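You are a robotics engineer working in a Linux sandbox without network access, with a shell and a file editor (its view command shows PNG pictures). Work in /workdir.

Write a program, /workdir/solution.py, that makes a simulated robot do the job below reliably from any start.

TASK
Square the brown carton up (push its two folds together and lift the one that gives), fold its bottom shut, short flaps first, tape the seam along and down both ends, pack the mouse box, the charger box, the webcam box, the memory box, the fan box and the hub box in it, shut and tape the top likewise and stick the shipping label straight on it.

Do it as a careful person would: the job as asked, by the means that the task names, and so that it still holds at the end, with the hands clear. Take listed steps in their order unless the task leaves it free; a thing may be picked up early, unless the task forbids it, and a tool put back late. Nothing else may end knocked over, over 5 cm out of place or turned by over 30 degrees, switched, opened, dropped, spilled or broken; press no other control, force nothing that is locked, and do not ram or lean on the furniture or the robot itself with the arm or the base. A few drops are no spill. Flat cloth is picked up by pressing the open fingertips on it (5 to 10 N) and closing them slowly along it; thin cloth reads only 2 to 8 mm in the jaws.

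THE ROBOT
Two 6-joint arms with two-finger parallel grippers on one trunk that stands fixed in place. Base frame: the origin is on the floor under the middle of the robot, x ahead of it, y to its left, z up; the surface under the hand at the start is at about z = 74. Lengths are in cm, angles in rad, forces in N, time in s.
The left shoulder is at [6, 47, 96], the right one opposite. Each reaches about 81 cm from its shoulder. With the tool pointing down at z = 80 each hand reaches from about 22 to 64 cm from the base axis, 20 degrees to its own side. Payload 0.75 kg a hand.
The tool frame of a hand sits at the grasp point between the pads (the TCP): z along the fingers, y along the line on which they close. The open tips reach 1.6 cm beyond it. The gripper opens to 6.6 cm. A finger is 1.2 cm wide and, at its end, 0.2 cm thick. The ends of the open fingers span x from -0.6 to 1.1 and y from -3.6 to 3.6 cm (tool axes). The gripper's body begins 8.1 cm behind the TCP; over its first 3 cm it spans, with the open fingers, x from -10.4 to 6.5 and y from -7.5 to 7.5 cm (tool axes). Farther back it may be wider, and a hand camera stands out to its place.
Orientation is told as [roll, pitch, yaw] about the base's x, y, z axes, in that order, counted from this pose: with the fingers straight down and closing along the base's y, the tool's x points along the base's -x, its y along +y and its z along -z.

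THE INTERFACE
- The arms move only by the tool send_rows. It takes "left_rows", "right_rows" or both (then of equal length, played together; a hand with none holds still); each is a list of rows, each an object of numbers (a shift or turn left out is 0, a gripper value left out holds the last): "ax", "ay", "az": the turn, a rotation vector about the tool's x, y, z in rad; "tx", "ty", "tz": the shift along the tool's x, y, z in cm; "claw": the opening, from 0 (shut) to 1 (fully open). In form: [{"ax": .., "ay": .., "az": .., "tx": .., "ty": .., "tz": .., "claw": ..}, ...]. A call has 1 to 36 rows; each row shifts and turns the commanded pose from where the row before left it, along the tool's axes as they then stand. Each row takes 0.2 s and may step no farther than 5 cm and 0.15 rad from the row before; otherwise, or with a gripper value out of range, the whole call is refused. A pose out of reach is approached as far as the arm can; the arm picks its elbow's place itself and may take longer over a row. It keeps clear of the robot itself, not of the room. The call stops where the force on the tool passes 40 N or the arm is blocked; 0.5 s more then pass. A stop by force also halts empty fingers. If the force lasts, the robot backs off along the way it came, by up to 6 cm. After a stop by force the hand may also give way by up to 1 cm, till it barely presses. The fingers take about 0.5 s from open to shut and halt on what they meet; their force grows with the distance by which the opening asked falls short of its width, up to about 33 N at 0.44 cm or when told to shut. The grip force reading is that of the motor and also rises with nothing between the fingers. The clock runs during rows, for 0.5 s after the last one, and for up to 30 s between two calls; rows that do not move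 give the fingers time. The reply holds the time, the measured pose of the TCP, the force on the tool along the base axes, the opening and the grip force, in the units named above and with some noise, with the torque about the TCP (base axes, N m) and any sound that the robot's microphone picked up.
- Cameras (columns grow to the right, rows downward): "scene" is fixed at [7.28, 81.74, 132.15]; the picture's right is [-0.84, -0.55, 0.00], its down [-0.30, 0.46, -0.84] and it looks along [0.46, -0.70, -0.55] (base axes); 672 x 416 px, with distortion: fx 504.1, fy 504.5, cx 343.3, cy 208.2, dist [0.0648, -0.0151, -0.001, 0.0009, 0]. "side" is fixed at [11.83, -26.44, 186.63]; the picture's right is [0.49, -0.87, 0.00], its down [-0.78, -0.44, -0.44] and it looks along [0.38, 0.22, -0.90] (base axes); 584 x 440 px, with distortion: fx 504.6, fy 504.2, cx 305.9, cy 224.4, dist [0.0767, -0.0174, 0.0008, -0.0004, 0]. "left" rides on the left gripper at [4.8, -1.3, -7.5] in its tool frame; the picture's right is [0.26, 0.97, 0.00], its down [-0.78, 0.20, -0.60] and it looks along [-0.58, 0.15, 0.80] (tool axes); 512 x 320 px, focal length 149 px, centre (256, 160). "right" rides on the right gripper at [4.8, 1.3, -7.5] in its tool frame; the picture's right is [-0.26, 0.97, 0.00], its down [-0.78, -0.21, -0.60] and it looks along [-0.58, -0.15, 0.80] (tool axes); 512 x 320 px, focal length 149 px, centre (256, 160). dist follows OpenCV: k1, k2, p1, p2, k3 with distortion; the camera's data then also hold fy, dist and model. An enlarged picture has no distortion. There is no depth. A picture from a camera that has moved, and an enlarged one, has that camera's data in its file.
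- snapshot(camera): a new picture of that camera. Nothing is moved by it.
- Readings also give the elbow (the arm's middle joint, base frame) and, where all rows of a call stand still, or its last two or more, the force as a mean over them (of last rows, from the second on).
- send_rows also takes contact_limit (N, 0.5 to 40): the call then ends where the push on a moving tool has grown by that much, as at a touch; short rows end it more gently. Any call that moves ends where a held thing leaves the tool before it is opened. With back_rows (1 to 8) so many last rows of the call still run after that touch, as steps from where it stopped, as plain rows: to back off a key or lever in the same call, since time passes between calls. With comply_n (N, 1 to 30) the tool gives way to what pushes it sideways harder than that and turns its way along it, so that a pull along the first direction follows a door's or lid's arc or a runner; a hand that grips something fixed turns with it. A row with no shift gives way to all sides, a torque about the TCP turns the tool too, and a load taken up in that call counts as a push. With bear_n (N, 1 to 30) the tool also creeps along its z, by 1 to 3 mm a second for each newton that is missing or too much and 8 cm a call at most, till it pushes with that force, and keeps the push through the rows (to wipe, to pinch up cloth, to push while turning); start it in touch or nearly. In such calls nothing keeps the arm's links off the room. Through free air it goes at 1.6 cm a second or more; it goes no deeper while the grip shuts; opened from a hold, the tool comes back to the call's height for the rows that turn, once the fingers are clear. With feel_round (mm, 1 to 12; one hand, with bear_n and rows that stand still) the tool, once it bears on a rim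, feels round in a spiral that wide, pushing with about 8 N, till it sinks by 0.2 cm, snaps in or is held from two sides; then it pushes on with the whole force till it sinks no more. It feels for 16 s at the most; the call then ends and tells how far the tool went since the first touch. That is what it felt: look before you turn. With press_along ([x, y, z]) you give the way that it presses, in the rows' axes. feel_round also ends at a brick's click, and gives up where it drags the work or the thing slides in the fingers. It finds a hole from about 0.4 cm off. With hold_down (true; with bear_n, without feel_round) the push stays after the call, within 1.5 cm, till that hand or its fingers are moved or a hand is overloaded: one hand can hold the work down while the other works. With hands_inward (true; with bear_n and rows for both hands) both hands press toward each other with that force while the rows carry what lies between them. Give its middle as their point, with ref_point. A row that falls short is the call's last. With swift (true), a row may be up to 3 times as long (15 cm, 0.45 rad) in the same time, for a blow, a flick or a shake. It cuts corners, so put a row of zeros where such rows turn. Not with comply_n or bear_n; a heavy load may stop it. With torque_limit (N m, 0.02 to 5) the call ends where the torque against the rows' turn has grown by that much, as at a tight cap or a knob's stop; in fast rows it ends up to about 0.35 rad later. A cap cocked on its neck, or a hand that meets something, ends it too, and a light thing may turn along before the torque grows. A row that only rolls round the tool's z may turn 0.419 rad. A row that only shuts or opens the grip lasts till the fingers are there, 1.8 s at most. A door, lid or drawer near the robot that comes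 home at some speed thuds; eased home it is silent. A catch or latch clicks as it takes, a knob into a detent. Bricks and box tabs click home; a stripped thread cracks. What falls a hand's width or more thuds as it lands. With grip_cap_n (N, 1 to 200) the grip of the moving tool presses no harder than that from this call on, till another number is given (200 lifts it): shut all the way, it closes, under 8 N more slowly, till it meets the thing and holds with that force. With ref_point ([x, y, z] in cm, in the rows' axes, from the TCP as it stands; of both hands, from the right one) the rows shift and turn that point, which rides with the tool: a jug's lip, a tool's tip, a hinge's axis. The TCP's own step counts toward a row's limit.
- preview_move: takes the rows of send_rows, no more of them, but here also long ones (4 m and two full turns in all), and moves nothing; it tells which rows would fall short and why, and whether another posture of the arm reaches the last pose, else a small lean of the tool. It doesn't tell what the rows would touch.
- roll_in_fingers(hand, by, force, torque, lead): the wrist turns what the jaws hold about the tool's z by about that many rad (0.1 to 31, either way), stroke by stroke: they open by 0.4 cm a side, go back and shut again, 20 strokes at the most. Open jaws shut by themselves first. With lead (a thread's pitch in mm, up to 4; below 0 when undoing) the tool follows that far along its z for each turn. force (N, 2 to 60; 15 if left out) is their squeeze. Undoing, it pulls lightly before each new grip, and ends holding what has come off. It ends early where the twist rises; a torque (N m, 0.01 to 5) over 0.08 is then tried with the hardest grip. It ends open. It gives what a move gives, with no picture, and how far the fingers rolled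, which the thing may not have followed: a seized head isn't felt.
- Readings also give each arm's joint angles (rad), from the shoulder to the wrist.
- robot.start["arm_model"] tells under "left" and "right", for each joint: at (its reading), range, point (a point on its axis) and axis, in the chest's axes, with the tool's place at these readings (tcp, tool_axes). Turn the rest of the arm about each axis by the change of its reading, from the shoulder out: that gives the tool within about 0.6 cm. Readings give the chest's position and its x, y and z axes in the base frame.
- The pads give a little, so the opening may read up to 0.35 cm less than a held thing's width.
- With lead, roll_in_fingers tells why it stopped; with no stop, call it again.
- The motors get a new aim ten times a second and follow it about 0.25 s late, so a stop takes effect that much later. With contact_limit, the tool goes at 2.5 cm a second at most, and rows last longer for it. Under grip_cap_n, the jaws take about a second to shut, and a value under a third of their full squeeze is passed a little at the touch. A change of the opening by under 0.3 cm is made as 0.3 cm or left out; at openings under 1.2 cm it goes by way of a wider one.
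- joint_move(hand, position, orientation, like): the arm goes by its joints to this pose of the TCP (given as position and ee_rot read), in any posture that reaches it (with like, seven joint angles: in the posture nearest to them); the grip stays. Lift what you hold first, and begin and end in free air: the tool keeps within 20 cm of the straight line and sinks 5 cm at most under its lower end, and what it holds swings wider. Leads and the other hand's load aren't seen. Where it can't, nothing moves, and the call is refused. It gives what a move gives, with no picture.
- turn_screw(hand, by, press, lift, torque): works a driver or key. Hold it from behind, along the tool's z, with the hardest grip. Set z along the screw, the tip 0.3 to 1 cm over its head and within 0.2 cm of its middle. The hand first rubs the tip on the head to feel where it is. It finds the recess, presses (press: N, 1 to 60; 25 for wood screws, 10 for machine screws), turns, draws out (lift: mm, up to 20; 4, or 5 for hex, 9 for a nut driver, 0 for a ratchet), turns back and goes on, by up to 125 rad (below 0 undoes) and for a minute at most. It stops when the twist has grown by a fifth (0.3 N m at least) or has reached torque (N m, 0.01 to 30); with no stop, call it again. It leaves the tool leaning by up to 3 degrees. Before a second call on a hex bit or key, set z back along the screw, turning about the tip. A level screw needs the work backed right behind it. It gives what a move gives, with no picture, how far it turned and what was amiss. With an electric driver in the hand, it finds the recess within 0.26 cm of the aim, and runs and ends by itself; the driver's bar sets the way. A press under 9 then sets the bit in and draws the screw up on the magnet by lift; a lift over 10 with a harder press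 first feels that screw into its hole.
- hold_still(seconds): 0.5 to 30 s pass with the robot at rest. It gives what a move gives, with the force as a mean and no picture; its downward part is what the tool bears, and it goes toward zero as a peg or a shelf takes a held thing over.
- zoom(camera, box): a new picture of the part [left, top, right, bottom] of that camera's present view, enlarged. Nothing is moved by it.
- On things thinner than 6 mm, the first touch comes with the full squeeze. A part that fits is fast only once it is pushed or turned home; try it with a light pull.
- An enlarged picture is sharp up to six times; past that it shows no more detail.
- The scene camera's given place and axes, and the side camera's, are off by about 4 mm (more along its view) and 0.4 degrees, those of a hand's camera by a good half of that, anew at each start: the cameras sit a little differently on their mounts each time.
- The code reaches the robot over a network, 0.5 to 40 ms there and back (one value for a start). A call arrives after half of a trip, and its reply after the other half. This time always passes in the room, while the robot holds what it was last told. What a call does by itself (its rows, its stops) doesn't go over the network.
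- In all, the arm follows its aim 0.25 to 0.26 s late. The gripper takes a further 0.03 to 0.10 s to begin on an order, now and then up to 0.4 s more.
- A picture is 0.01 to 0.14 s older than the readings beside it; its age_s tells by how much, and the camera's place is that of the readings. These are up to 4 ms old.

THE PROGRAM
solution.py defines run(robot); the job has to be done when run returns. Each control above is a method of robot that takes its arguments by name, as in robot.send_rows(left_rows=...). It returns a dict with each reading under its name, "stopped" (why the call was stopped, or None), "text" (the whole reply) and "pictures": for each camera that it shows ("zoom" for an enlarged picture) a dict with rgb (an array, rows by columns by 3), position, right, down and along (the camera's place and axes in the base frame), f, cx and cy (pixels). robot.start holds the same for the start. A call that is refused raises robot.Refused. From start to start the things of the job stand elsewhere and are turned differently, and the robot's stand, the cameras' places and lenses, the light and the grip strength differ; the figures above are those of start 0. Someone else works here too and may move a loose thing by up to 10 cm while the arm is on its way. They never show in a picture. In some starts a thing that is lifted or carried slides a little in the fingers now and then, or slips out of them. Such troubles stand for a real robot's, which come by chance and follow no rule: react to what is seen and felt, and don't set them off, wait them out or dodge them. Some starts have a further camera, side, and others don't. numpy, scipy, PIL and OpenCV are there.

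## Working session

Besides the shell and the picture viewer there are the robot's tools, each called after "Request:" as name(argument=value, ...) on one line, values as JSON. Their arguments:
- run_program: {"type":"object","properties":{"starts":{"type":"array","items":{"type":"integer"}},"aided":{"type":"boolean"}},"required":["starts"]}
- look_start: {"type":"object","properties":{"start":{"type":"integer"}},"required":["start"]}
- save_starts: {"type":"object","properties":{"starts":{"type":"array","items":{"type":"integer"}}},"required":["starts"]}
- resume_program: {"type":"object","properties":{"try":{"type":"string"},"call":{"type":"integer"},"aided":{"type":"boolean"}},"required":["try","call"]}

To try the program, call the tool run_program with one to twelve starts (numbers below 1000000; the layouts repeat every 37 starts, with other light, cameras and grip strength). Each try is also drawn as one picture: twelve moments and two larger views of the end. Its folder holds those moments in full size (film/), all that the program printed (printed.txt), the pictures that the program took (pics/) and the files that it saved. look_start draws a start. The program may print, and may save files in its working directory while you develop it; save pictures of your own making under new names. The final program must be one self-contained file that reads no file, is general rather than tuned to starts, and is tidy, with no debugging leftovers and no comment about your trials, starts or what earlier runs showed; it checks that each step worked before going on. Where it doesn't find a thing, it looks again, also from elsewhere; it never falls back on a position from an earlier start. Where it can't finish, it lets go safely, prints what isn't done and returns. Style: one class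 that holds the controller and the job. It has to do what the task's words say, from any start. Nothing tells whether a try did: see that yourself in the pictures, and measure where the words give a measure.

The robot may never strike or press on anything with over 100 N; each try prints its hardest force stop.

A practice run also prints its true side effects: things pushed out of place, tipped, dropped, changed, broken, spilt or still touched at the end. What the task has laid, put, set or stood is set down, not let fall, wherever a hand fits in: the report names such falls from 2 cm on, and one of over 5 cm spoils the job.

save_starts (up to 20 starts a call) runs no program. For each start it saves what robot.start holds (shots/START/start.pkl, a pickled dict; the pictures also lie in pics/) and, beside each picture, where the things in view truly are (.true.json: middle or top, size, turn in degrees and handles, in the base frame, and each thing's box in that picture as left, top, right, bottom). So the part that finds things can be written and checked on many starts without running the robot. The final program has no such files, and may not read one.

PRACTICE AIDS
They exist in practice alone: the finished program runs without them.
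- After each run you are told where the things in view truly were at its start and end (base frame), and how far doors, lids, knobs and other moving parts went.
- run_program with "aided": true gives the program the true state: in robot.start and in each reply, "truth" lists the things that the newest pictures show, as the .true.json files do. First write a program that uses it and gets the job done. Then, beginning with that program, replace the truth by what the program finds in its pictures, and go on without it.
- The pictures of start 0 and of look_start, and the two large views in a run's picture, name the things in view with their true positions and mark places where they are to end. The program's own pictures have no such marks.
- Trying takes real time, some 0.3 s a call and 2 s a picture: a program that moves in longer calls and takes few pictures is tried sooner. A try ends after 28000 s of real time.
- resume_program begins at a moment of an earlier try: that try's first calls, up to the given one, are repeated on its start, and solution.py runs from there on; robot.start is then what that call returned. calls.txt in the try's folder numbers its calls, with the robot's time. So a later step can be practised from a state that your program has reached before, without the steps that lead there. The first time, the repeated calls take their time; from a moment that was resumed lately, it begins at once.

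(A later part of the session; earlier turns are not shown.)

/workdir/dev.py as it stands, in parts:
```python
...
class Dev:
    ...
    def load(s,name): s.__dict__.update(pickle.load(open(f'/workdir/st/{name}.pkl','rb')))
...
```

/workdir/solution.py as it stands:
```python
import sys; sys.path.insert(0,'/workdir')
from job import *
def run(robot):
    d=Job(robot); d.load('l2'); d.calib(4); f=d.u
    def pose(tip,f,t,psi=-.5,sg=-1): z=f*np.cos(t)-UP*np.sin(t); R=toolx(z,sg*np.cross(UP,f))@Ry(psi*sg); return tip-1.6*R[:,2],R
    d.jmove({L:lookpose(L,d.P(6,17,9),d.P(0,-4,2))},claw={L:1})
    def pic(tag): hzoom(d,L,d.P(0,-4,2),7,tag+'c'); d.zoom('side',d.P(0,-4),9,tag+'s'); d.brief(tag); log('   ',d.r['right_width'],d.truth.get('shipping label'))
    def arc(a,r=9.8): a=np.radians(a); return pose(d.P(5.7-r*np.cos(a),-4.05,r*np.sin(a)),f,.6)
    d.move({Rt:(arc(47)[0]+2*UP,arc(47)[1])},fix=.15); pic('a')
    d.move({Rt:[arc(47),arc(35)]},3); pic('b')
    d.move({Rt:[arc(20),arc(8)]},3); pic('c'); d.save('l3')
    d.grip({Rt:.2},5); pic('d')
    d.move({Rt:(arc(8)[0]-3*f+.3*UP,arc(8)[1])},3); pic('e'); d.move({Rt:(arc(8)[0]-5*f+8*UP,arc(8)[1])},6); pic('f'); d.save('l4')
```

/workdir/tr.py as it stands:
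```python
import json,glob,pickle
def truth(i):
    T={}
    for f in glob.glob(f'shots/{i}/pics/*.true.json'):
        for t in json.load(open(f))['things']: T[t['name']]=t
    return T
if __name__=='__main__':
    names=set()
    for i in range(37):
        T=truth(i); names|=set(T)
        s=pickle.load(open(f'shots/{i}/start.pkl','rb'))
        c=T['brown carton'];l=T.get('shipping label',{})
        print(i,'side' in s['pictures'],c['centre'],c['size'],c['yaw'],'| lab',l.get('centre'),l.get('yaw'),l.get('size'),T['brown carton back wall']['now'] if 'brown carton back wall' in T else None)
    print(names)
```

```bash
cd /workdir; for r in 009 010 011 012; do f=$(ls runs/${r}_*/solution.py | head -1); echo "## $f"; cat $f; cat $(dirname $f)/log.txt | head -30; done; cat runs/013_start4/log.txt runs/014_start4/log.txt runs/016_start4/log.txt runs/017_start4/log.txt runs/028_start4/log.txt; ls runs | tr '\n' ' '
```

```text
## runs/009_start4/solution.py
import sys; sys.path.insert(0,'/workdir')
from dev import *
def run(robot):
    d=Dev(robot); d.load('a'); c,u,v=d.c,d.u,d.v
    def hand(sg,uu,z,tilt):
        zz=-UP*np.cos(tilt)+sg*u*np.sin(tilt); return c+u*uu+UP*z-zz*1.6, toolx(zz,-sg*u)
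    def ph(n):
        d.zoom('scene',c+u*5+UP*6,16,n)
    d.move({L:hand(1,-12.0,.6,.35),Rt:hand(-1,28.0,.3,.55)}); d.show(); d.angles()
    for uu in (27,26.3,25.6):
        d.move({Rt:hand(-1,uu,.3,.55)},speed=4); d.show(uu); d.angles()
    ph('a0')
    for i,a in enumerate((10,20,35,50,65,80)):
        a=np.radians(a); d.move({L:hand(1,-12.0,.6,max(.35,a*.7)),Rt:hand(-1,9.8+16*np.cos(a),.3+14*np.sin(a),.55+a*.4)},speed=5); d.show(np.degrees(a)); d.angles()
        if i%2: ph(f'a{i}')
    d.save('b')
 n 27 t 31.6 l [44.93 14.08 76.42] e[0.21 0.24 0.32] F[ 6. -2.  1.] w6.6 | r [ 43.78 -27.31  75.73] e[-0.22  0.23  0.07] F[1. 1. 1.] w6.6
 [44.5, 1.3, 74.2] -91.0 0 {'lw': 2.0, 'lbf': 0.0, 'ltf': 0.0, 'kw': 178.0, 'fbf': 0.0, 'ktf': 0.0}
27 n 28 t 32.5 l [44.89 14.01 76.41] e[0.17 0.16 0.31] F[ 6. -4. -1.] w6.6 | r [ 44.09 -26.4   75.84] e[0.07 0.14 0.17] F[-5. -2.  2.] w6.6
 [44.5, 1.4, 74.2] -91.0 0 {'lw': 2.0, 'kw': 178.0, 'lbf': 0.0, 'ltf': 0.0, 'ktf': 0.0, 'fbf': 0.0}
26.3 n 29 t 33.2 l [44.83 14.05 76.36] e[0.11 0.2  0.25] F[ 5. -3. -2.] w6.6 | r [ 44.18 -25.64  75.91] e[0.15 0.19 0.25] F[-5. -3.  3.] w6.6
 [44.7, 2.0, 74.2] -92.0 0 {'lw': 2.0, 'lbf': 0.0, 'kw': 178.0, 'ltf': 0.0, 'ktf': 0.0, 'fbf': 0.0, 'ftf': 0.0}
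25.6 n 30 t 34.0 l [44.89 14.13 76.36] e[0.17 0.28 0.25] F[ 4. -0. -1.] w6.6 | r [ 44.34 -25.4   75.86] e[ 0.3  -0.26  0.2 ] F[-6. -8.  6.] w6.6
 [44.8, 2.2, 74.2] -92.0 0 {'lw': 2.0, 'lbf': 0.0, 'kw': 178.0, 'ltf': 0.0, 'ktf': 0.0, 'fbf': 0.0, 'ftf': 0.0}
10.0 n 32 t 35.4 l [44.89 14.13 76.36] e[0.17 0.28 0.25] F[ 4. -1. -2.] w6.6 | r [ 43.59 -24.93  77.71] e[-0.45  0.25 -0.33] F[ 4.  1. -4.] w6.6
 [44.7, 2.2, 74.2] -92.0 0 {'lw': 2.0, 'lbf': 0.0, 'kw': 178.0, 'ltf': 0.0, 'ktf': 0.0, 'fbf': 0.0, 'ftf': 0.0}
20.0 n 33 t 36.6 l [44.86 14.15 76.4 ] e[0.14 0.3  0.3 ] F[ 4. -2. -2.] w6.6 | r [ 43.72 -24.31  80.05] e[-0.33  0.24 -0.27] F[ 4.  2. -4.] w6.6
 [44.7, 2.2, 74.2] -92.0 0 {'lw': 2.0, 'lbf': 0.0, 'kw': 178.0, 'ltf': 0.0, 'fbf': 0.0, 'ktf': 0.0, 'ftf': 0.0}
35.0 n 35 t 38.0 l [44.9  14.08 76.47] e[0.18 0.12 0.41] F[ 5. -2.  1.] w6.6 | r [ 43.63 -22.7   83.21] e[-0.45  0.05 -0.24] F[-1. -0. -4.] w6.6
 [44.6, 1.8, 74.2] -92.0 0 {'lw': 2.0, 'lbf': 0.0, 'kw': 178.0, 'ltf': 0.0, 'fbf': 0.0, 'ktf': 0.0, 'ftf': 0.0}
50.0 n 36 t 39.3 l [44.88 14.13 76.56] e[ 0.15 -0.09  0.65] F[-0. -0.  3.] w6.6 | r [ 44.08 -20.01  85.88] e[-0.05  0.02 -0.14] F[-1. -1. -4.] w6.6
 [44.6, 1.6, 74.2] -92.0 0 {'lw': 2.0, 'lbf': 0.0, 'ltf': 0.0, 'kw': 178.0, 'fbf': 0.0, 'ktf': 0.0, 'ftf': 0.0}
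65.0 n 38 t 40.7 l [45.1  14.53 76.45] e[0.37 0.09 0.73] F[2. 2. 6.] w6.6 | r [ 44.16 -16.55  88.  ] e[-0.03  0.06  0.15] F[-6. -2.  2.] w6.6
 [44.6, 1.6, 74.2] -92.0 0 {'lw': 2.0, 'lbf': 0.0, 'ltf': 0.0, 'kw': 178.0, 'fbf': 0.0, 'ktf': 0.0, 'ftf': 0.0}
80.0 n 39 t 42.4 l [45.34 14.46 77.03] e[ 0.61 -0.16  1.54] F[-1.  3. 15.] w6.6 | r [ 44.21 -12.73  89.07] e[-0.05 -0.03  0.27] F[-5. -2.  2.] w6.6
 [44.6, 1.6, 74.2] -92.0 0 {'lw': 2.0, 'lbf': 0.0, 'ltf': 0.0, 'fbf': 0.0, 'kw': 178.0, 'ftf': 0.0, 'ktf': 0.0}
SAVED b call 40
## runs/010_start4/solution.py
import sys; sys.path.insert(0,'/workdir')
from dev import *
def run(robot):
    d=Dev(robot); d.load('a'); c,u,v=d.c,d.u,d.v
    def hand(sg,uu,z,tilt):
        zz=-UP*np.cos(tilt)+sg*u*np.sin(tilt); return c+u*uu+UP*z-zz*1.6, toolx(zz,-sg*u)
    def ph(n):
        d.zoom('scene',c+u*5+UP*6,20,n)
    d.move({L:hand(1,-12.0,.6,.35),Rt:hand(-1,28.0,.3,.55)}); d.brief()
    for uu in (26,25.3,24.6):
        d.move({Rt:hand(-1,uu,.3,.55),L:hand(1,-11.5,.6,.35)},speed=4); d.brief(uu)
    ph('a0')
    for i,a in enumerate((3,6,10,15,20,35,50,65)):
        a=np.radians(a); d.move({L:hand(1,-11.5,.6,max(.35,a*.6)),Rt:hand(-1,8.6+16*np.cos(a),.3+13*np.sin(a),.55+a*.4)},speed=3); d.brief(np.degrees(a).round())
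        if i in(2,5,7): ph(f'a{i}')
    d.save('b')
 n 27 l e[0.2 0.2 0.3] F[ 6 -4 -2] | r e[-0.3  0.3  0.1] F[1 1 1] [44.5, 1.3, 74.2] -91.0 0 kw=178 lbf=0 ltf=0 lw=2 rbf=-0 rw=2
26 n 28 l e[0.4 0.  0.7] F[-5  4  2] | r e[ 0.1 -0.2 -0. ] F[-5 -4  2] [44.8, 2.0, 74.2] -92.0 0 kw=178 fbf=0 lbf=0 ltf=0 lw=2 rbf=-0 rw=2
25.3 n 29 l e[0.4 0.1 0.7] F[-5  8  3] | r e[ 0.3 -0.6  0. ] F[ -5 -10   2] [44.9, 2.3, 74.2] -91.0 0 kw=178 fbf=0 lbf=0 ltf=0 lw=2 rbf=-0 rw=2
24.6 n 30 l e[0.5 0.3 0.7] F[-5 11  6] | r e[ 0.6 -1.  -0. ] F[ -5 -13   3] [45.0, 2.6, 74.2] -91.0 0 kw=178 fbf=0 lbf=0 ltf=0 lw=2 rbf=-0 rw=2
3.0 n 32 l e[0.5 0.4 0.7] F[-5 10  6] | r e[-0.1 -0.9 -0.6] F[ 5 -9 -4] [45.1, 2.7, 74.2] -91.0 0 kw=178 fbf=0 lbf=0 ltf=0 lw=2 rbf=-0 rw=2
6.0 n 33 l e[0.4 0.1 0.8] F[-3  3  3] | r e[-0.3 -0.1 -0.4] F[ 5  1 -5] [45.0, 2.4, 74.2] -91.0 0 kw=178 fbf=0 lbf=0 ltf=0 lw=2 rbf=-0 rw=2
10.0 n 34 l e[ 0.3 -0.   0.8] F[-4  3  1] | r e[-0.4  0.2 -0.3] F[ 5  3 -4] [45.0, 2.3, 74.2] -91.0 0 kw=178 fbf=0 lbf=0 ltf=0 lw=2 rbf=-0 rw=2
15.0 n 36 l e[ 0.4 -0.1  0.9] F[-4  3  2] | r e[-0.3  0.1 -0.3] F[ 5  2 -4] [45.0, 2.3, 74.2] -91.0 0 kw=178 fbf=0 lbf=0 ltf=0 lw=2 rbf=-0 rw=2
20.0 n 37 l e[ 0.4 -0.2  0.9] F[-2  3  2] | r e[-0.5  0.1 -0.4] F[ 4  2 -4] [45.0, 2.3, 74.2] -91.0 0 kw=178 fbf=0 lbf=0 ltf=0 lw=2 rbf=-0 rw=2
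35.0 n 38 l e[ 0.4 -0.3  0.9] F[ 3 -3  4] | r e[-0.5  0.  -0.4] F[-1  0 -3] [45.0, 2.3, 74.2] -91.0 0 kw=178 fbf=0 lbf=0 ltf=0 lw=2 rbf=-0 rw=2
50.0 n 40 l e[0.7 0.1 1. ] F[6 0 4] | r e[-0.   0.  -0.2] F[-1 -1 -4] [45.0, 2.3, 74.2] -91.0 0 kw=178 fbf=0 ftf=0 lbf=0 ltf=0 lw=2 rw=2
65.0 n 41 l e[ 0.7 -0.   1.2] F[2 1 8] | r e[-0.1  0.1  0.1] F[-5 -3  2] [44.8, 1.9, 74.2] -90.0 0 kw=178 fbf=0 ftf=0 lbf=0 ltf=0 lw=2 rw=2
SAVED b call 42
## runs/011_start4/solution.py
import sys; sys.path.insert(0,'/workdir')
from dev import *
def run(robot):
    d=Dev(robot); d.load('a'); c,u,v=d.c,d.u,d.v
    def hand(sg,uu,z,tilt):
        zz=-UP*np.cos(tilt)+sg*u*np.sin(tilt); return c+u*uu+UP*z-zz*1.6, toolx(zz,-sg*u)
    def ph(n):
        d.zoom('scene',c+u*27+UP*2,5,n+'r'); d.zoom('scene',c-u*11+UP*2,5,n+'l')
        for h in H: cv2.imwrite(n+'c'+h[0]+'.png',d.snap(h)['rgb'][...,::-1])
    d.move({L:hand(1,-12.0,.2,.35),Rt:hand(-1,28.0,.1,.55)}); d.brief()
    for uu in (26,25,24,23,22):
        d.move({Rt:hand(-1,uu,.1,.55),L:hand(1,-11.5+(26-uu)*.5,.1,.35)},speed=4); d.brief(uu)
        if uu==25: ph('a0')
    ph('a1')
    d.save('b')
 n 27 l e[0.3 0.2 0.7] F[ 5 -2  0] | r e[-0.3  0.3  0.1] F[1 1 1] [44.5, 1.3, 74.2] -91.0 0 kw=178 lbf=0 ltf=0 lw=2 rbf=-0 rw=2
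26 n 28 l e[0.5 0.  1. ] F[-7  8  8] | r e[ 0.3 -0.3  0.1] F[-6 -8  2] [44.5, 1.8, 74.2] -92.0 0 ktf=0 kw=178 lbf=0 ltf=0 lw=2 rbf=-0 rw=2
25 n 29 l e[0.8 0.6 1. ] F[-8 15  9] | r e[ 0.7 -1.2  0.1] F[ -5 -16   6] [44.7, 1.8, 74.2] -93.0 0 ktf=0 kw=178 lbf=0 ltf=0 lw=2 rbf=-0 rw=2
24 n 34 l e[1.  1.2 1. ] F[-10  22  13] | r e[ 1.  -2.1  0.1] F[ -8 -25   8] [44.8, 2.0, 74.2] -93.0 0 ktf=0 kw=178 lbf=0 ltf=0 lw=2 rtf=-0 rw=2
23 n 35 l e[1.5 1.9 0.9] F[-11  28  15] | r e[ 1.2 -2.8  0.1] F[-10 -30  12] [45.3, 2.3, 74.2] -94.0 0 ktf=0 kw=178 lbf=0 ltf=0 lw=2 rtf=0 rw=2
STOP 36 stopped in row 2 (right hand): the force on the tool passed its limit at 40 N (the readings are from after the stop); the commanded pose is now the measured one
22 n 36 l e[0. 0. 0.] F[-2  3  5] | r e[0. 0. 0.] F[-3 -2  0] [45.7, 2.4, 74.2] -94.0 0 ktf=0 kw=178 lbf=0 ltf=0 lw=2 rtf=0 rw=2
SAVED b call 40
## runs/012_start4/solution.py
import sys; sys.path.insert(0,'/workdir')
from dev import *
def run(robot):
    d=Dev(robot); d.load('a'); c,u,v=d.c,d.u,d.v
    def hand(sg,uu,z,tilt):
        zz=-UP*np.cos(tilt)+sg*u*np.sin(tilt); return c+u*uu+UP*z-zz*1.6, toolx(zz,-sg*u)
    def ph(n):
        d.zoom('scene',c+u*27+UP*2,5,n+'r')
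        r=robot.zoom(camera='right',box=[170,80,350,190]); d.n+=1; cv2.imwrite(n+'c.png',r['pictures']['zoom']['rgb'][...,::-1]); d.snap('scene')
    d.move({L:hand(1,-12.0,.2,.35),Rt:hand(-1,28.0,.1,.55)}); d.brief()
    d.move({Rt:hand(-1,25,.1,.55),L:hand(1,-11.,.1,.35)},speed=4); d.brief()
    for i,z in enumerate((.3,.6,.9,1.2,1.5,1.8,2.2,2.8,3.5)):
        d.move({Rt:hand(-1,25-z*.15,z,.55)},speed=2); d.brief(z); log([(t['centre'],t['now']) for t in d.r['truth'] if t['name'].endswith('back wall')])
        if i in(1,3,5): ph(f'a{i}')
    d.save('b')
 n 27 l e[0.3 0.1 0.8] F[ 5 -3 -1] | r e[-0.2  0.3  0.1] F[1 1 1] [44.5, 1.3, 74.2] -91.0 0 kw=178 lbf=0 ltf=0 lw=2 rbf=-0 rw=2
 n 28 l e[0.7 0.5 1.1] F[-8 13 11] | r e[ 0.7 -1.3  0.1] F[ -6 -16   5] [44.6, 1.8, 74.2] -93.0 0 ktf=0 kw=178 lbf=0 ltf=0 lw=2 rbf=-0 rw=2
0.3 n 29 l e[0.7 0.5 1.1] F[-8 14 10] | r e[ 0.6 -1.3 -0.1] F[ -4 -15   2] [44.6, 1.8, 74.2] -93.0 0 ktf=0 kw=178 lbf=0 ltf=0 lw=2 rbf=-0 rw=2
[([43.8, -14.2, 75.1], 178.0)]
0.6 n 30 l e[0.8 0.5 1. ] F[-8 14 10] | r e[ 0.6 -1.4 -0.4] F[  2 -13  -4] [44.6, 1.8, 74.2] -93.0 0 ktf=0 kw=178 lbf=0 ltf=0 lw=2 rbf=-0 rw=2
[([43.8, -14.2, 75.1], 178.0)]
0.9 n 34 l e[0.8 0.5 1. ] F[-7 14 10] | r e[ 0.5 -1.4 -0.6] F[  2 -14  -5] [44.6, 1.8, 74.2] -93.0 0 ktf=0 kw=178 lbf=0 ltf=0 lw=2 rtf=-0 rw=2
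[([43.8, -14.1, 75.3], 178.0)]
1.2 n 35 l e[0.8 0.5 1.1] F[-6 13  9] | r e[ 0.5 -1.3 -0.6] F[  2 -14  -6] [44.6, 1.8, 74.3] -93.0 1 ktf=0 kw=178 lbf=0 ltf=0 lw=2 rtf=-0 rw=2
[([43.8, -14.1, 75.4], 178.0)]
1.5 n 39 l e[0.9 0.6 1. ] F[-6 15 10] | r e[ 0.6 -1.4 -0.6] F[  2 -13  -5] [44.7, 1.9, 74.4] -93.0 1 ktf=0 kw=178 lbf=0 ltf=0 lw=2 rtf=-0 rw=2
[([43.9, -14.1, 75.7], 178.0)]
1.8 n 40 l e[0.9 0.6 1. ] F[-6 14  9] | r e[ 0.6 -1.4 -0.5] F[  3 -15  -5] [44.7, 1.9, 74.5] -93.0 2 ktf=0 kw=178 lbf=0 ltf=0 lw=2 rtf=-0 rw=2
[([43.9, -14.0, 75.9], 178.0)]
2.2 n 44 l e[0.9 0.6 1. ] F[-6 14 11] | r e[ 0.6 -1.4 -0.5] F[  3 -14  -4] [44.7, 1.9, 74.6] -93.0 2 ktf=0 kw=178 lbf=0 ltf=0 lw=2 rtf=-0 rw=2
[([43.9, -14.0, 76.2], 178.0)]
2.8 n 45 l e[1.  0.6 1.1] F[-6 14 10] | r e[ 0.6 -1.4 -0.6] F[  0 -15  -4] [44.8, 1.9, 74.8] -93.0 3 ktf=0 kw=178 lbf=0 ltf=0 lw=2 rtf=-0 rw=2
[([43.9, -13.9, 76.6], 178.0)]
3.5 n 46 l e[1.  0.7 1.1] F[-5 15 11] | r e[ 0.5 -1.5 -0.6] F[ -2 -16  -4] [44.8, 2.0, 75.0] -93.0 4 ktf=0 kw=178 lbf=0 ltf=0 lw=2 rtf=-0 rw=2
[([44.0, -13.9, 77.1], 178.0)]
SAVED b call 46
24 n 47 l e[1.1 0.8 1. ] F[-6 15 13] | r e[ 0.6 -1.7 -0.5] F[ -3 -19  -1] [44.8, 2.0, 74.2] -93.0 0 ktf=0 kw=168 lbf=0 ltf=0 lw=12 rbf=-0 rw=12
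23.5 n 48 l e[1.1 0.8 1. ] F[-4 15 13] | r e[ 0.9 -2.1 -0.6] F[ -2 -21  -1] [44.9, 2.1, 74.2] -93.0 0 ktf=0 kw=167 fbf=0 lbf=0 ltf=0 lw=13 rw=13
23 n 49 l e[1.3 1.  1. ] F[-4 18 11] | r e[ 0.9 -2.4 -0.7] F[ -2 -23  -1] [45.0, 2.3, 74.2] -94.0 0 ktf=0 kw=167 fbf=0 lbf=0 ltf=0 lw=13 rw=13
22.5 n 50 l e[1.4 1.2 1. ] F[-4 18 12] | r e[ 1.1 -2.6 -0.7] F[ -3 -26   0] [45.1, 2.5, 74.2] -94.0 0 ktf=0 kw=166 fbf=0 lbf=0 ltf=0 lw=14 rw=14
22 n 51 l e[1.5 1.3 1. ] F[-4 20 14] | r e[ 1.3 -2.9 -0.5] F[ -3 -28   1] [45.2, 2.6, 74.2] -93.0 0 ktf=0 kw=165 fbf=0 lbf=0 ltf=0 lw=15 rw=15
21.5 n 52 l e[1.6 1.4 1. ] F[-2 19 13] | r e[ 1.5 -3.3 -0.5] F[ -3 -29   1] [45.3, 2.7, 74.2] -93.0 0 ktf=0 kw=164 fbf=0 lbf=0 ltf=0 lw=16 rw=16
21 n 53 l e[1.6 1.5 1. ] F[-2 20 13] | r e[ 1.8 -3.7 -0.5] F[ -4 -30   2] [45.5, 2.8, 74.2] -93.0 0 ktf=0 kw=163 fbf=0 lbf=0 ltf=0 lw=17 rw=17
SAVED c call 54
25 n 55 l e[1.7 1.8 0.2] F[ 6 13  1] | r e[ 0.5 -1.3  0. ] F[  4 -13   2] [45.5, 3.0, 74.2] -94.0 0 ktf=0 kw=153 lbf=0 ltf=0 lw=27 rtf=-0 rw=27
35 n 56 l e[1.7 1.8 0.2] F[ 5 12  1] | r e[ 0.3 -0.9 -0.1] F[ 3 -9  1] [45.4, 2.9, 74.2] -93.0 0 kw=145 lbf=0 ltf=0 lw=35 rbf=-0 rtf=-0 rw=35
45 n 57 l e[1.6 1.7 0.4] F[ 6 12  0] | r e[ 0.6 -0.8  0.3] F[-1 -9  2] [45.4, 2.8, 74.2] -93.0 0 kw=135 lbf=0 ltf=0 lw=45 rbf=-0 rtf=-0 rw=45
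55 n 58 l e[1.3 1.3 0.5] F[9 6 3] | r e[ 0.6 -0.6  0.6] F[-1 -7  4] [45.1, 2.3, 74.2] -93.0 0 kw=125 lbf=0 ltf=0 lw=55 rbf=-0 rtf=-0 rw=55
rel n 59 l e[1.2 1.2 0.5] F[5 5 1] | r e[ 0.4 -0.7  0.4] F[  1 -11   8] [45.0, 2.5, 74.2] -92.0 0 kw=149 lbf=0 ltf=0 lw=31 rbf=-0 rtf=-0 rw=31
60 n 60 l e[1.2 1.4 0.2] F[ 0 11  0] | r e[ 0.4 -0.6  0.5] F[-2 -7  2] [45.1, 2.3, 74.2] -93.0 0 ktf=0 kw=121 lbf=0 ltf=0 lw=59 rtf=-0 rw=59
70 n 61 l e[0.9 1.1 0.2] F[6 7 1] | r e[ 0.5 -0.2  1.1] F[-6 -8  9] [45.0, 1.5, 74.2] -93.0 0 kw=107 lbf=0 ltf=0 lw=73 rbf=-0 rtf=-0 rw=73
80 n 62 l e[0.5 0.6 0.3] F[2 4 2] | r e[ 0.3 -0.   1.1] F[-4 -5  7] [45.4, 0.4, 74.2] -96.0 0 kw=95 lbf=0 ltf=0 lw=85 rbf=-0 rtf=-0 rw=85
90 n 63 l e[0.3 0.1 0.6] F[2 3 5] | r e[ 0.  -0.1  0.4] F[-5 -5  2] [45.0, -0.8, 74.2] -96.0 0 kw=82 lbf=0 ltf=0 lw=98 rbf=-0 rtf=-0 rw=98
rel n 65 l e[0.3 0.1 0.6] F[2 0 7] | r e[-0.4  0.1 -0.2] F[ 5  2 -4] [45.2, 0.6, 74.2] -96.0 0 kw=127 lbf=0 ltf=0 lw=53 rbf=-0 rtf=-0 rw=53
 n 67 l e[0.3 0.1 0.6] F[2 0 7] | r e[-0.4 -0.1 -0.3] F[ 3  1 -4] [45.2, 0.6, 74.2] -96.0 0 kw=128 lbf=0 ltf=0 lw=52 rbf=-0 rtf=-0 rw=52
SAVED d call 67
 n 71 l e[ 0.1 -0.1  0. ] F[-1  4  3] | r e[-0.4 -0.1 -0.1] F[ 3  1 -2] [45.2, 0.8, 74.2] -96.0 0 ktf=0 kw=128 fbf=0 lbf=0 rbf=-0 rtf=-0 rw=52
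 n 72 l e[ 0.2 -0.3  0.5] F[-1  5  7] | r e[-0.4 -0.1 -0.1] F[ 2  0 -4] [45.2, 0.8, 74.2] -96.0 0 ktf=0 kw=128 fbf=-0 lbf=0 rbf=-0 rtf=-0 rw=52
rel n 73 l e[ 0.3 -0.4  0.6] F[-1  3  7] | r e[-0.3  0.3  0.3] F[1 1 2] [45.2, 0.8, 74.2] -96.0 0 kw=146 fbf=-0 lbf=0 lw=34 rbf=-0 rtf=-0 rw=34
90 n 75 l e[ 0.3 -0.4  0.5] F[0 3 6] | r e[-0.1 -0.1  0.2] F[-5 -4  2] [45.2, 0.8, 74.2] -96.0 0 kbf=0 kw=92 fbf=-0 lbf=0 rbf=-0 rtf=-0 rw=88
rel n 77 l e[ 0.3 -0.5  0.6] F[0 2 6] | r e[-0.3  0.1  0.1] F[0 1 1] [45.2, 0.8, 74.2] -96.0 0 kw=140 fbf=-0 lbf=0 lw=40 rbf=-0 rtf=-0 rw=40
 n 78 l e[ 0.3 -0.5  0.5] F[0 1 6] | r e[-0.4  0.1 -0. ] F[0 1 2] [45.2, 0.8, 74.2] -96.0 0 kw=141 fbf=-0 lbf=0 lw=39 rbf=-0 rtf=-0 rw=39
110 n 79 l e[ 0.3 -0.5  0.6] F[0 1 6] | r e[ 0.1 -0.1  0.2] F[-5 -4  2] [45.2, 0.8, 74.2] -96.0 0 kbf=0 kw=74 fbf=-0 lbf=0 rbf=-0 rtf=-0 rw=106
rel n 81 l e[ 0.2 -0.6  0.6] F[0 1 6] | r e[-0.3  0.1  0. ] F[1 0 2] [45.2, 0.8, 74.2] -96.0 0 kw=137 fbf=-0 lbf=0 lw=43 rbf=-0 rtf=-0 rw=43
 n 82 l e[ 0.2 -0.6  0.5] F[-1  1  6] | r e[-0.3  0.1  0. ] F[0 0 2] [45.2, 0.8, 74.2] -96.0 0 kw=137 fbf=-0 lbf=0 lw=43 rbf=-0 rtf=-0 rw=43
125 n 83 l e[ 0.2 -0.6  0.5] F[1 0 5] | r e[ 0.2 -0.1  0.3] F[-4 -5  3] [45.2, 0.8, 74.2] -96.0 0 kbf=0 kw=59 fbf=-0 ftf=0 rbf=-0 rtf=-0 rw=121
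rel n 86 l e[ 0.2 -0.6  0.5] F[0 1 6] | r e[-0.3  0.2  0.2] F[2 1 2] [45.2, 0.8, 74.2] -96.0 0 kbf=0 fbf=-0 lbf=0 lw=57 rbf=-0 rtf=-0 rw=57
 n 87 l e[ 0.2 -0.6  0.5] F[0 1 6] | r e[-0.4  0.1  0. ] F[0 0 2] [45.2, 0.8, 74.2] -96.0 0 kbf=0 fbf=-0 lbf=0 lw=57 rbf=-0 rtf=-0 rw=57
SAVED e call 87
wait n 89 l e[ 0.2 -0.6  0.5] F[0 0 7] | r e[0.2 0.  0.2] F[-5 -4  3] [45.2, 0.8, 74.2] -96.0 0 kbf=0 kw=59 fbf=-0 ftf=0 rbf=-0 rtf=-0 rw=121
rel n 90 l e[ 0.2 -0.6  0.5] F[0 1 6] | r e[-0.3  0.2  0. ] F[2 0 2] [45.2, 0.8, 74.2] -96.0 0 kbf=0 fbf=-0 lbf=0 lw=65 rbf=-0 rtf=-0 rw=65
wait n 92 l e[ 0.3 -0.6  0.5] F[0 1 7] | r e[0.1 0.1 0.2] F[-2 -3  2] [45.2, 0.8, 74.2] -96.0 0 kbf=0 kw=59 fbf=-0 ftf=0 rbf=-0 rtf=-0 rw=121
rel n 93 l e[ 0.3 -0.6  0.5] F[ 1 -1  6] | r e[-0.2  0.2  0.1] F[2 0 1] [45.2, 0.8, 74.2] -96.0 0 kbf=0 fbf=-0 lbf=0 lw=71 rbf=-0 rtf=-0 rw=71
wait n 95 l e[ 0.3 -0.6  0.5] F[0 0 6] | r e[0.1 0.2 0. ] F[ 0 -1  2] [45.2, 0.8, 74.2] -96.0 0 kbf=0 kw=58 fbf=-0 ftf=0 rbf=-0 rtf=-0 rw=122
rel n 96 l e[ 0.3 -0.6  0.5] F[0 0 6] | r e[-0.3  0.2  0.1] F[1 1 2] [45.2, 0.8, 74.2] -96.0 0 kbf=0 fbf=-0 lbf=0 lw=72 rbf=-0 rtf=-0 rw=72
wait n 98 l e[ 0.3 -0.6  0.5] F[0 0 7] | r e[-0.   0.2  0. ] F[-1 -2  1] [45.2, 0.8, 74.2] -96.0 0 kbf=0 kw=91 fbf=-0 lbf=0 rbf=-0 rtf=-0 rw=89
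rel n 99 l e[ 0.3 -0.6  0.5] F[0 0 6] | r e[-0.2  0.1  0. ] F[1 0 2] [45.2, 0.8, 74.2] -96.0 0 kbf=0 fbf=-0 lbf=0 lw=72 rbf=-0 rtf=-0 rw=72
wait n 101 l e[ 0.3 -0.6  0.5] F[-1 -1  6] | r e[ 0.2 -0.1  0.5] F[-6 -8  6] [45.3, 0.9, 74.2] -95.0 0 kbf=-1 kw=45 fbf=-0 ftf=0 rbf=-0 rtf=-0 rw=135
rel n 102 l e[ 0.3 -0.6  0.5] F[0 0 6] | r e[-0.2  0.1 -0.1] F[2 0 1] [45.3, 0.9, 74.2] -95.0 0 kbf=-1 fbf=-0 lbf=1 lw=86 rbf=-0 rtf=-0 rw=86
wait n 103 l e[ 0.3 -0.6  0.5] F[0 0 6] | r e[-0.4 -0.2 -0.6] F[0 0 2] [45.3, 0.9, 74.2] -95.0 0 kbf=-1 fbf=-0 lbf=1 lw=86 rbf=-0 rtf=-0 rw=86
SAVED f call 103
up n 105 l e[ 1.8 -0.2 -0.5] F[ 1  2 -4] | r e[-0.  -0.  -0.3] F[ 0  2 -4] [45.3, 0.9, 74.2] -95.0 0 kbf=-1 kw=94 fbf=-0 lbf=1 lw=86 rbf=-0 rtf=-0 rw=86
[ 1.47  0.34  1.98 -1.93  1.2   0.81]
a n 110 l e[ 1.5 -0.2 -0.1] F[ 2 -2  1] | r e[-0.   0.   0.1] F[-2 -5  2] [45.3, 0.9, 74.2] -95.0 0 kbf=-1 ktf=0 kw=94 fbf=-0 lbf=1 lw=86 rbf=-0 rw=86
b n 112 l e[ 1.4 -0.1 -0.1] F[ 2 -1  0] | r e[0.1 0.4 1.1] F[-1 -2  8] [45.3, 0.9, 74.2] -95.0 0 kbf=2 ktf=0 kw=93 fbf=0 lbf=1 lw=87 rbf=-0 rw=87
c n 114 l e[ 1.4 -0.1 -0.1] F[ 2 -1  0] | r e[ 0.  -0.2 -1. ] F[ 1  6 -5] [43.9, 0.8, 76.3] -95.0 5 kbf=1 kw=95 fbf=0 lbf=1 lw=85 rbf=-0 rw=85
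d n 116 l e[ 1.4 -0.1 -0.1] F[ 2 -1  1] | r e[-0.1 -0.1 -0.3] F[-6 -4 -3] [34.2, -5.7, 94.1] -106.0 90 kbf=-2 kw=95 fbf=0 lbf=1 lw=85 rbf=-0 rw=85
e n 118 l e[ 1.4 -0.1 -0.1] F[ 2 -1  0] | r e[-0.1 -0.3 -0.5] F[2 0 2] [34.4, -5.6, 90.1] -107.0 90 kbf=-2 kw=95 fbf=0 lbf=1 lw=85 rbf=-0 rw=85
SAVED s0 call 118
f n 121 l e[ 1.4 -0.1 -0.1] F[ 3 -1  0] | r e[-0.  -0.1 -0.6] F[ 0  1 -4] [34.3, -4.3, 87.1] -108.0 90 kbf=-1 kw=96 fbf=0 lbf=1 lw=84 rbf=0 rw=84
SAVED s1 call 121
[('', [34.3, -4.3, 87.1], None), ('inside', None, None), ('back bottom flap', [49.3, -11.0, 96.3], [49.2, -11.0, 92.2]), ('right bottom flap', [38.2, -18.3, 95.9], [38.2, -18.3, 91.8]), ('back wall', [49.2, -11.0, 87.1], [45.6, -21.4, 87.1]), ('right wall', [38.3, -18.3, 87.1], [31.0, -14.9, 87.1]), ('front bottom flap', [34.3, -4.3, 96.3], [34.3, -4.3, 92.2]), ('left bottom flap', [45.2, 2.9, 95.9], [45.2, 3.0, 91.8]), ('left wall', [45.2, 3.0, 87.1], [52.5, -0.5, 87.1])]
003_start0 004_start0 006_start0 007_start0 007_start3 008_start4 009_start4 010_start4 011_start4 012_start4 013_start4 014_start4 015_start4 016_start4 017_start4 018_start11 019_start11 020_start11 021_start11 022_start11 023_start11 024_start11 025_start11 026_start4 027_start4 028_start4 029_start4 030_start4 031_start0 031_start11 031_start4 032_start11 032_start4 033_start4 034_start4 035_start4 036_start4 037_start4 038_start4 039_start4 040_start4 041_start11 041_start4 042_start4 043_start4 044_start4 045_start4 046_start4 047_start4 048_start4 049_start4 050_start4 051_start4 052_start4 053_start4 054_start4 055_start4 056_start4 057_start4 058_start4 059_start4 060_start4 061_start4 062_start4 063_start4 064_start4 065_start4 066_start4 067_start4 
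```

View /workdir/start0/pics/000_side.png

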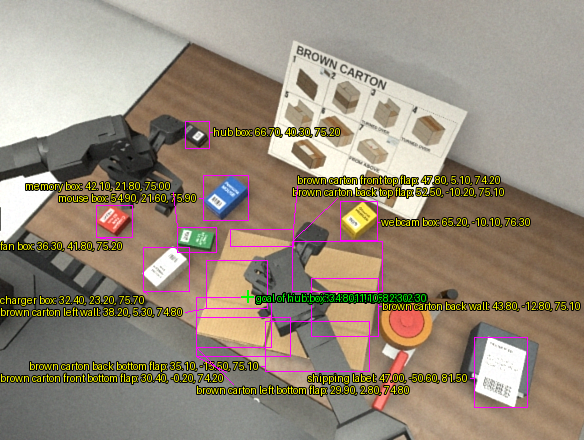

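View /workdir/start0/pics/000_scene.png

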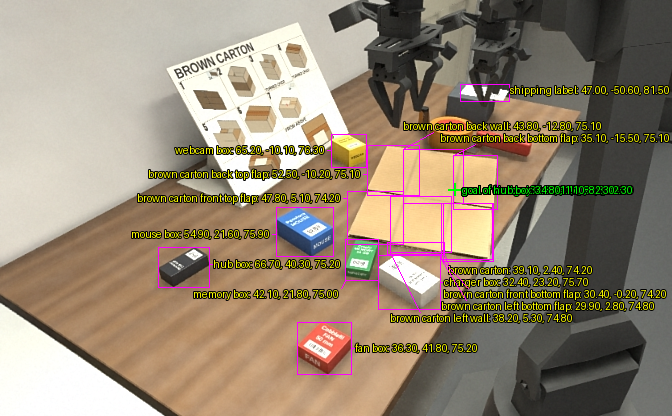

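```bash
cd /workdir; cat lay.py; python3 - <<'E'
from tr import truth
import collections
N=collections.Counter()
for i in range(37):
    T=truth(i); N.update(T.keys())
print(N)
for i in range(37):
    T=truth(i); c=T['brown carton']; g=T.get('red tape gun',{}); l=T.get('shipping label',{})
    print(i,c['centre'][:2],c['yaw'],'gun',g.get('centre',[0,0])[:2],g.get('yaw'),'lab',l.get('centre',[0,0])[:2],l.get('yaw'),' '.join(f"{n[:3]}({T[n+' box']['centre'][0]:.0f},{T[n+' box']['centre'][1]:.0f})" for n in ('mouse','charger','webcam','memory','fan','hub') if n+' box' in T))
E
cat runs/067_start4/printed.txt | tail; ls runs/067_start4 shots/0 shots/0/pics
```

```text
import cv2,numpy as np
from tr import truth
ims=[]
COL={'mouse':(255,120,0),'charger':(200,200,200),'webcam':(0,220,240),'memory':(0,170,0),'fan':(0,0,255),'hub':(0,0,0)}
for i in range(37):
    T=truth(str(i)); k=1.75; im=np.full((int(66*k),int(140*k),3),255,np.uint8)
    P=lambda x,y:(int((72-y)*k),int((80-x)*k))
    def rect(c,a,b,yaw,col,th=-1,off=0):
        u=np.array([np.cos(np.radians(yaw)),np.sin(np.radians(yaw))]); v=np.array([-u[1],u[0]]); c=np.array(c[:2])+off*u
        p=np.array([P(*(c+u*a/2*s+v*b/2*t)) for s,t in((1,1),(1,-1),(-1,-1),(-1,1))]); cv2.fillPoly(im,[p],col) if th<0 else cv2.polylines(im,[p],True,col,1)
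    if 'brown carton' in T: t=T['brown carton']; rect(t['centre'],38,26.2,t['yaw'],(150,200,230),off=8)
    for n,c in COL.items():
        if n+' box' in T: t=T[n+' box']; rect(t['centre'],t['size'][0],t['size'][1],t['yaw'],c)
    if 'shipping label' in T: t=T['shipping label']; rect(t['centre'],t['size'][0],t['size'][1],t['yaw'],(200,0,200),1)
    if 'red tape gun' in T: t=T['red tape gun']; rect(t['centre'],30,12,t['yaw'],(0,0,255),1)
    for y in (47,-47): cv2.circle(im,P(6,y),int(57*k),(180,180,180),1)
    cv2.putText(im,str(i),(2,12),0,.4,(0,0,0),1); im[-1]=0; im[:,-1]=0; ims.append(im)
ims+=[ims[0]*0]*5
cv2.imwrite('v/m.png',np.vstack([np.hstack(ims[i:i+6]) for i in range(0,42,6)]))
Counter({'mouse box': 37, 'brown carton inside': 37, 'charger box': 37, 'webcam box': 37, 'memory box': 37, 'fan box': 37, 'hub box': 37, 'shipping label': 37, 'brown carton front bottom flap': 37, 'brown carton left wall': 37, 'brown carton back bottom flap': 36, 'brown carton back wall': 36, 'brown carton left bottom flap': 35, 'brown carton': 34, 'brown carton back top flap': 25, 'brown carton front top flap': 16, 'brown carton right bottom flap': 13, 'brown carton left top flap': 11, 'brown carton right wall': 11, 'red tape gun': 4, 'label feeder': 1})
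0 [39.1, 2.4] -73.0 gun [0, 0] None lab [47.0, -50.6] -83.0 mou(55,22) cha(32,23) web(65,-10) mem(42,22) fan(36,42) hub(67,40)
1 [38.3, 0.1] -60.0 gun [0, 0] None lab [49.6, -48.4] -85.0 mou(48,20) cha(48,31) web(63,34) mem(33,25) fan(38,43) hub(58,23)
2 [42.0, 12.6] -89.0 gun [45.2, -20.8] -5.0 lab [57.3, -41.5] -74.0 mou(36,30) cha(42,40) web(49,30) mem(70,39) fan(56,43) hub(62,15)
3 [42.5, 5.9] -77.0 gun [0, 0] None lab [61.4, -43.8] -104.0 mou(42,24) cha(56,47) web(59,34) mem(46,38) fan(58,20) hub(36,36)
4 [44.5, 1.3] -91.0 gun [0, 0] None lab [64.2, -56.7] -97.0 mou(33,18) cha(42,34) web(63,16) mem(45,21) fan(65,-11) hub(55,28)
5 [41.7, -3.6] -82.0 gun [0, 0] None lab [48.9, -55.9] -86.0 mou(34,18) cha(35,33) web(61,10) mem(54,35) fan(52,14) hub(69,30)
6 [43.0, 13.0] -90.0 gun [0, 0] None lab [53.5, -37.5] -90.0 mou(50,51) cha(32,32) web(49,29) mem(64,42) fan(36,49) hub(64,8)
7 [38.3, 10.3] -70.0 gun [0, 0] None lab [61.9, -39.9] -82.0 mou(48,34) cha(32,46) web(62,30) mem(44,45) fan(54,48) hub(61,20)
8 [43.0, 8.0] -90.0 gun [0, 0] None lab [53.5, -42.5] -90.0 mou(33,27) cha(30,40) web(51,28) mem(66,33) fan(46,41) hub(63,44)
9 [40.9, 15.3] -82.0 gun [0, 0] None lab [47.3, -32.7] -85.0 mou(39,37) cha(38,55) web(63,10) mem(68,37) fan(52,38) hub(55,58)
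10 [41.1, 10.6] -91.0 gun [0, 0] None lab [62.4, -37.4] -89.0 mou(71,47) cha(42,32) web(53,48) mem(37,44) fan(61,27) hub(71,34)
11 [43.0, 13.0] -90.0 gun [44.9, -22.5] 0.0 lab [53.5, -37.5] -90.0 mou(32,38) cha(34,50) web(47,29) mem(63,34) fan(65,12) hub(57,47)
12 [42.7, 14.2] -79.0 gun [0, 0] None lab [57.4, -37.9] -97.0 mou(45,35) cha(37,39) web(61,27) mem(56,44) fan(64,8) hub(50,56)
13 [43.0, 13.0] -90.0 gun [0, 0] None lab [53.5, -37.5] -90.0 mou(36,52) cha(33,34) web(63,13) mem(54,48) fan(58,30) hub(66,43)
14 [47.0, 4.5] -83.0 gun [0, 0] None lab [59.3, -50.2] -117.0 mou(38,48) cha(61,36) web(57,26) mem(46,37) fan(44,21) hub(36,27)
runs/067_start4:
ac.png
as.png
bc.png
bs.png
calls.txt
cc.png
cs.png
dc.png
ds.png
ec.png
es.png
fc.png
film
film.png
fs.png
log.txt
pics
printed.txt
solution.py

shots/0:
pics
start.pkl

shots/0/pics:
000_left.json
000_left.png
000_left.true.json
000_right.json
000_right.png
000_right.true.json
000_scene.json
000_scene.png
000_scene.true.json
000_side.json
000_side.png
000_side.true.jsonTraceback (most recent call last):
  File "<stdin>", line 8, in <module>
KeyError: 'brown carton'
```

```bash
cd /workdir; python3 - <<'E'
import pickle,cv2,numpy as np
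ims=[]
for i in range(0,12):
    s=pickle.load(open(f'shots/{i}/start.pkl','rb')); im=s['pictures']['side']['rgb'][...,::-1]; im=cv2.resize(im,(480,360),interpolation=cv2.INTER_AREA); cv2.putText(im,str(i),(3,14),0,.5,(0,0,255),1); ims.append(im)
cv2.imwrite('v/m.png',np.vstack([np.hstack(ims[i:i+4]) for i in range(0,12,4)]))
E
```

```text
(no output)
```

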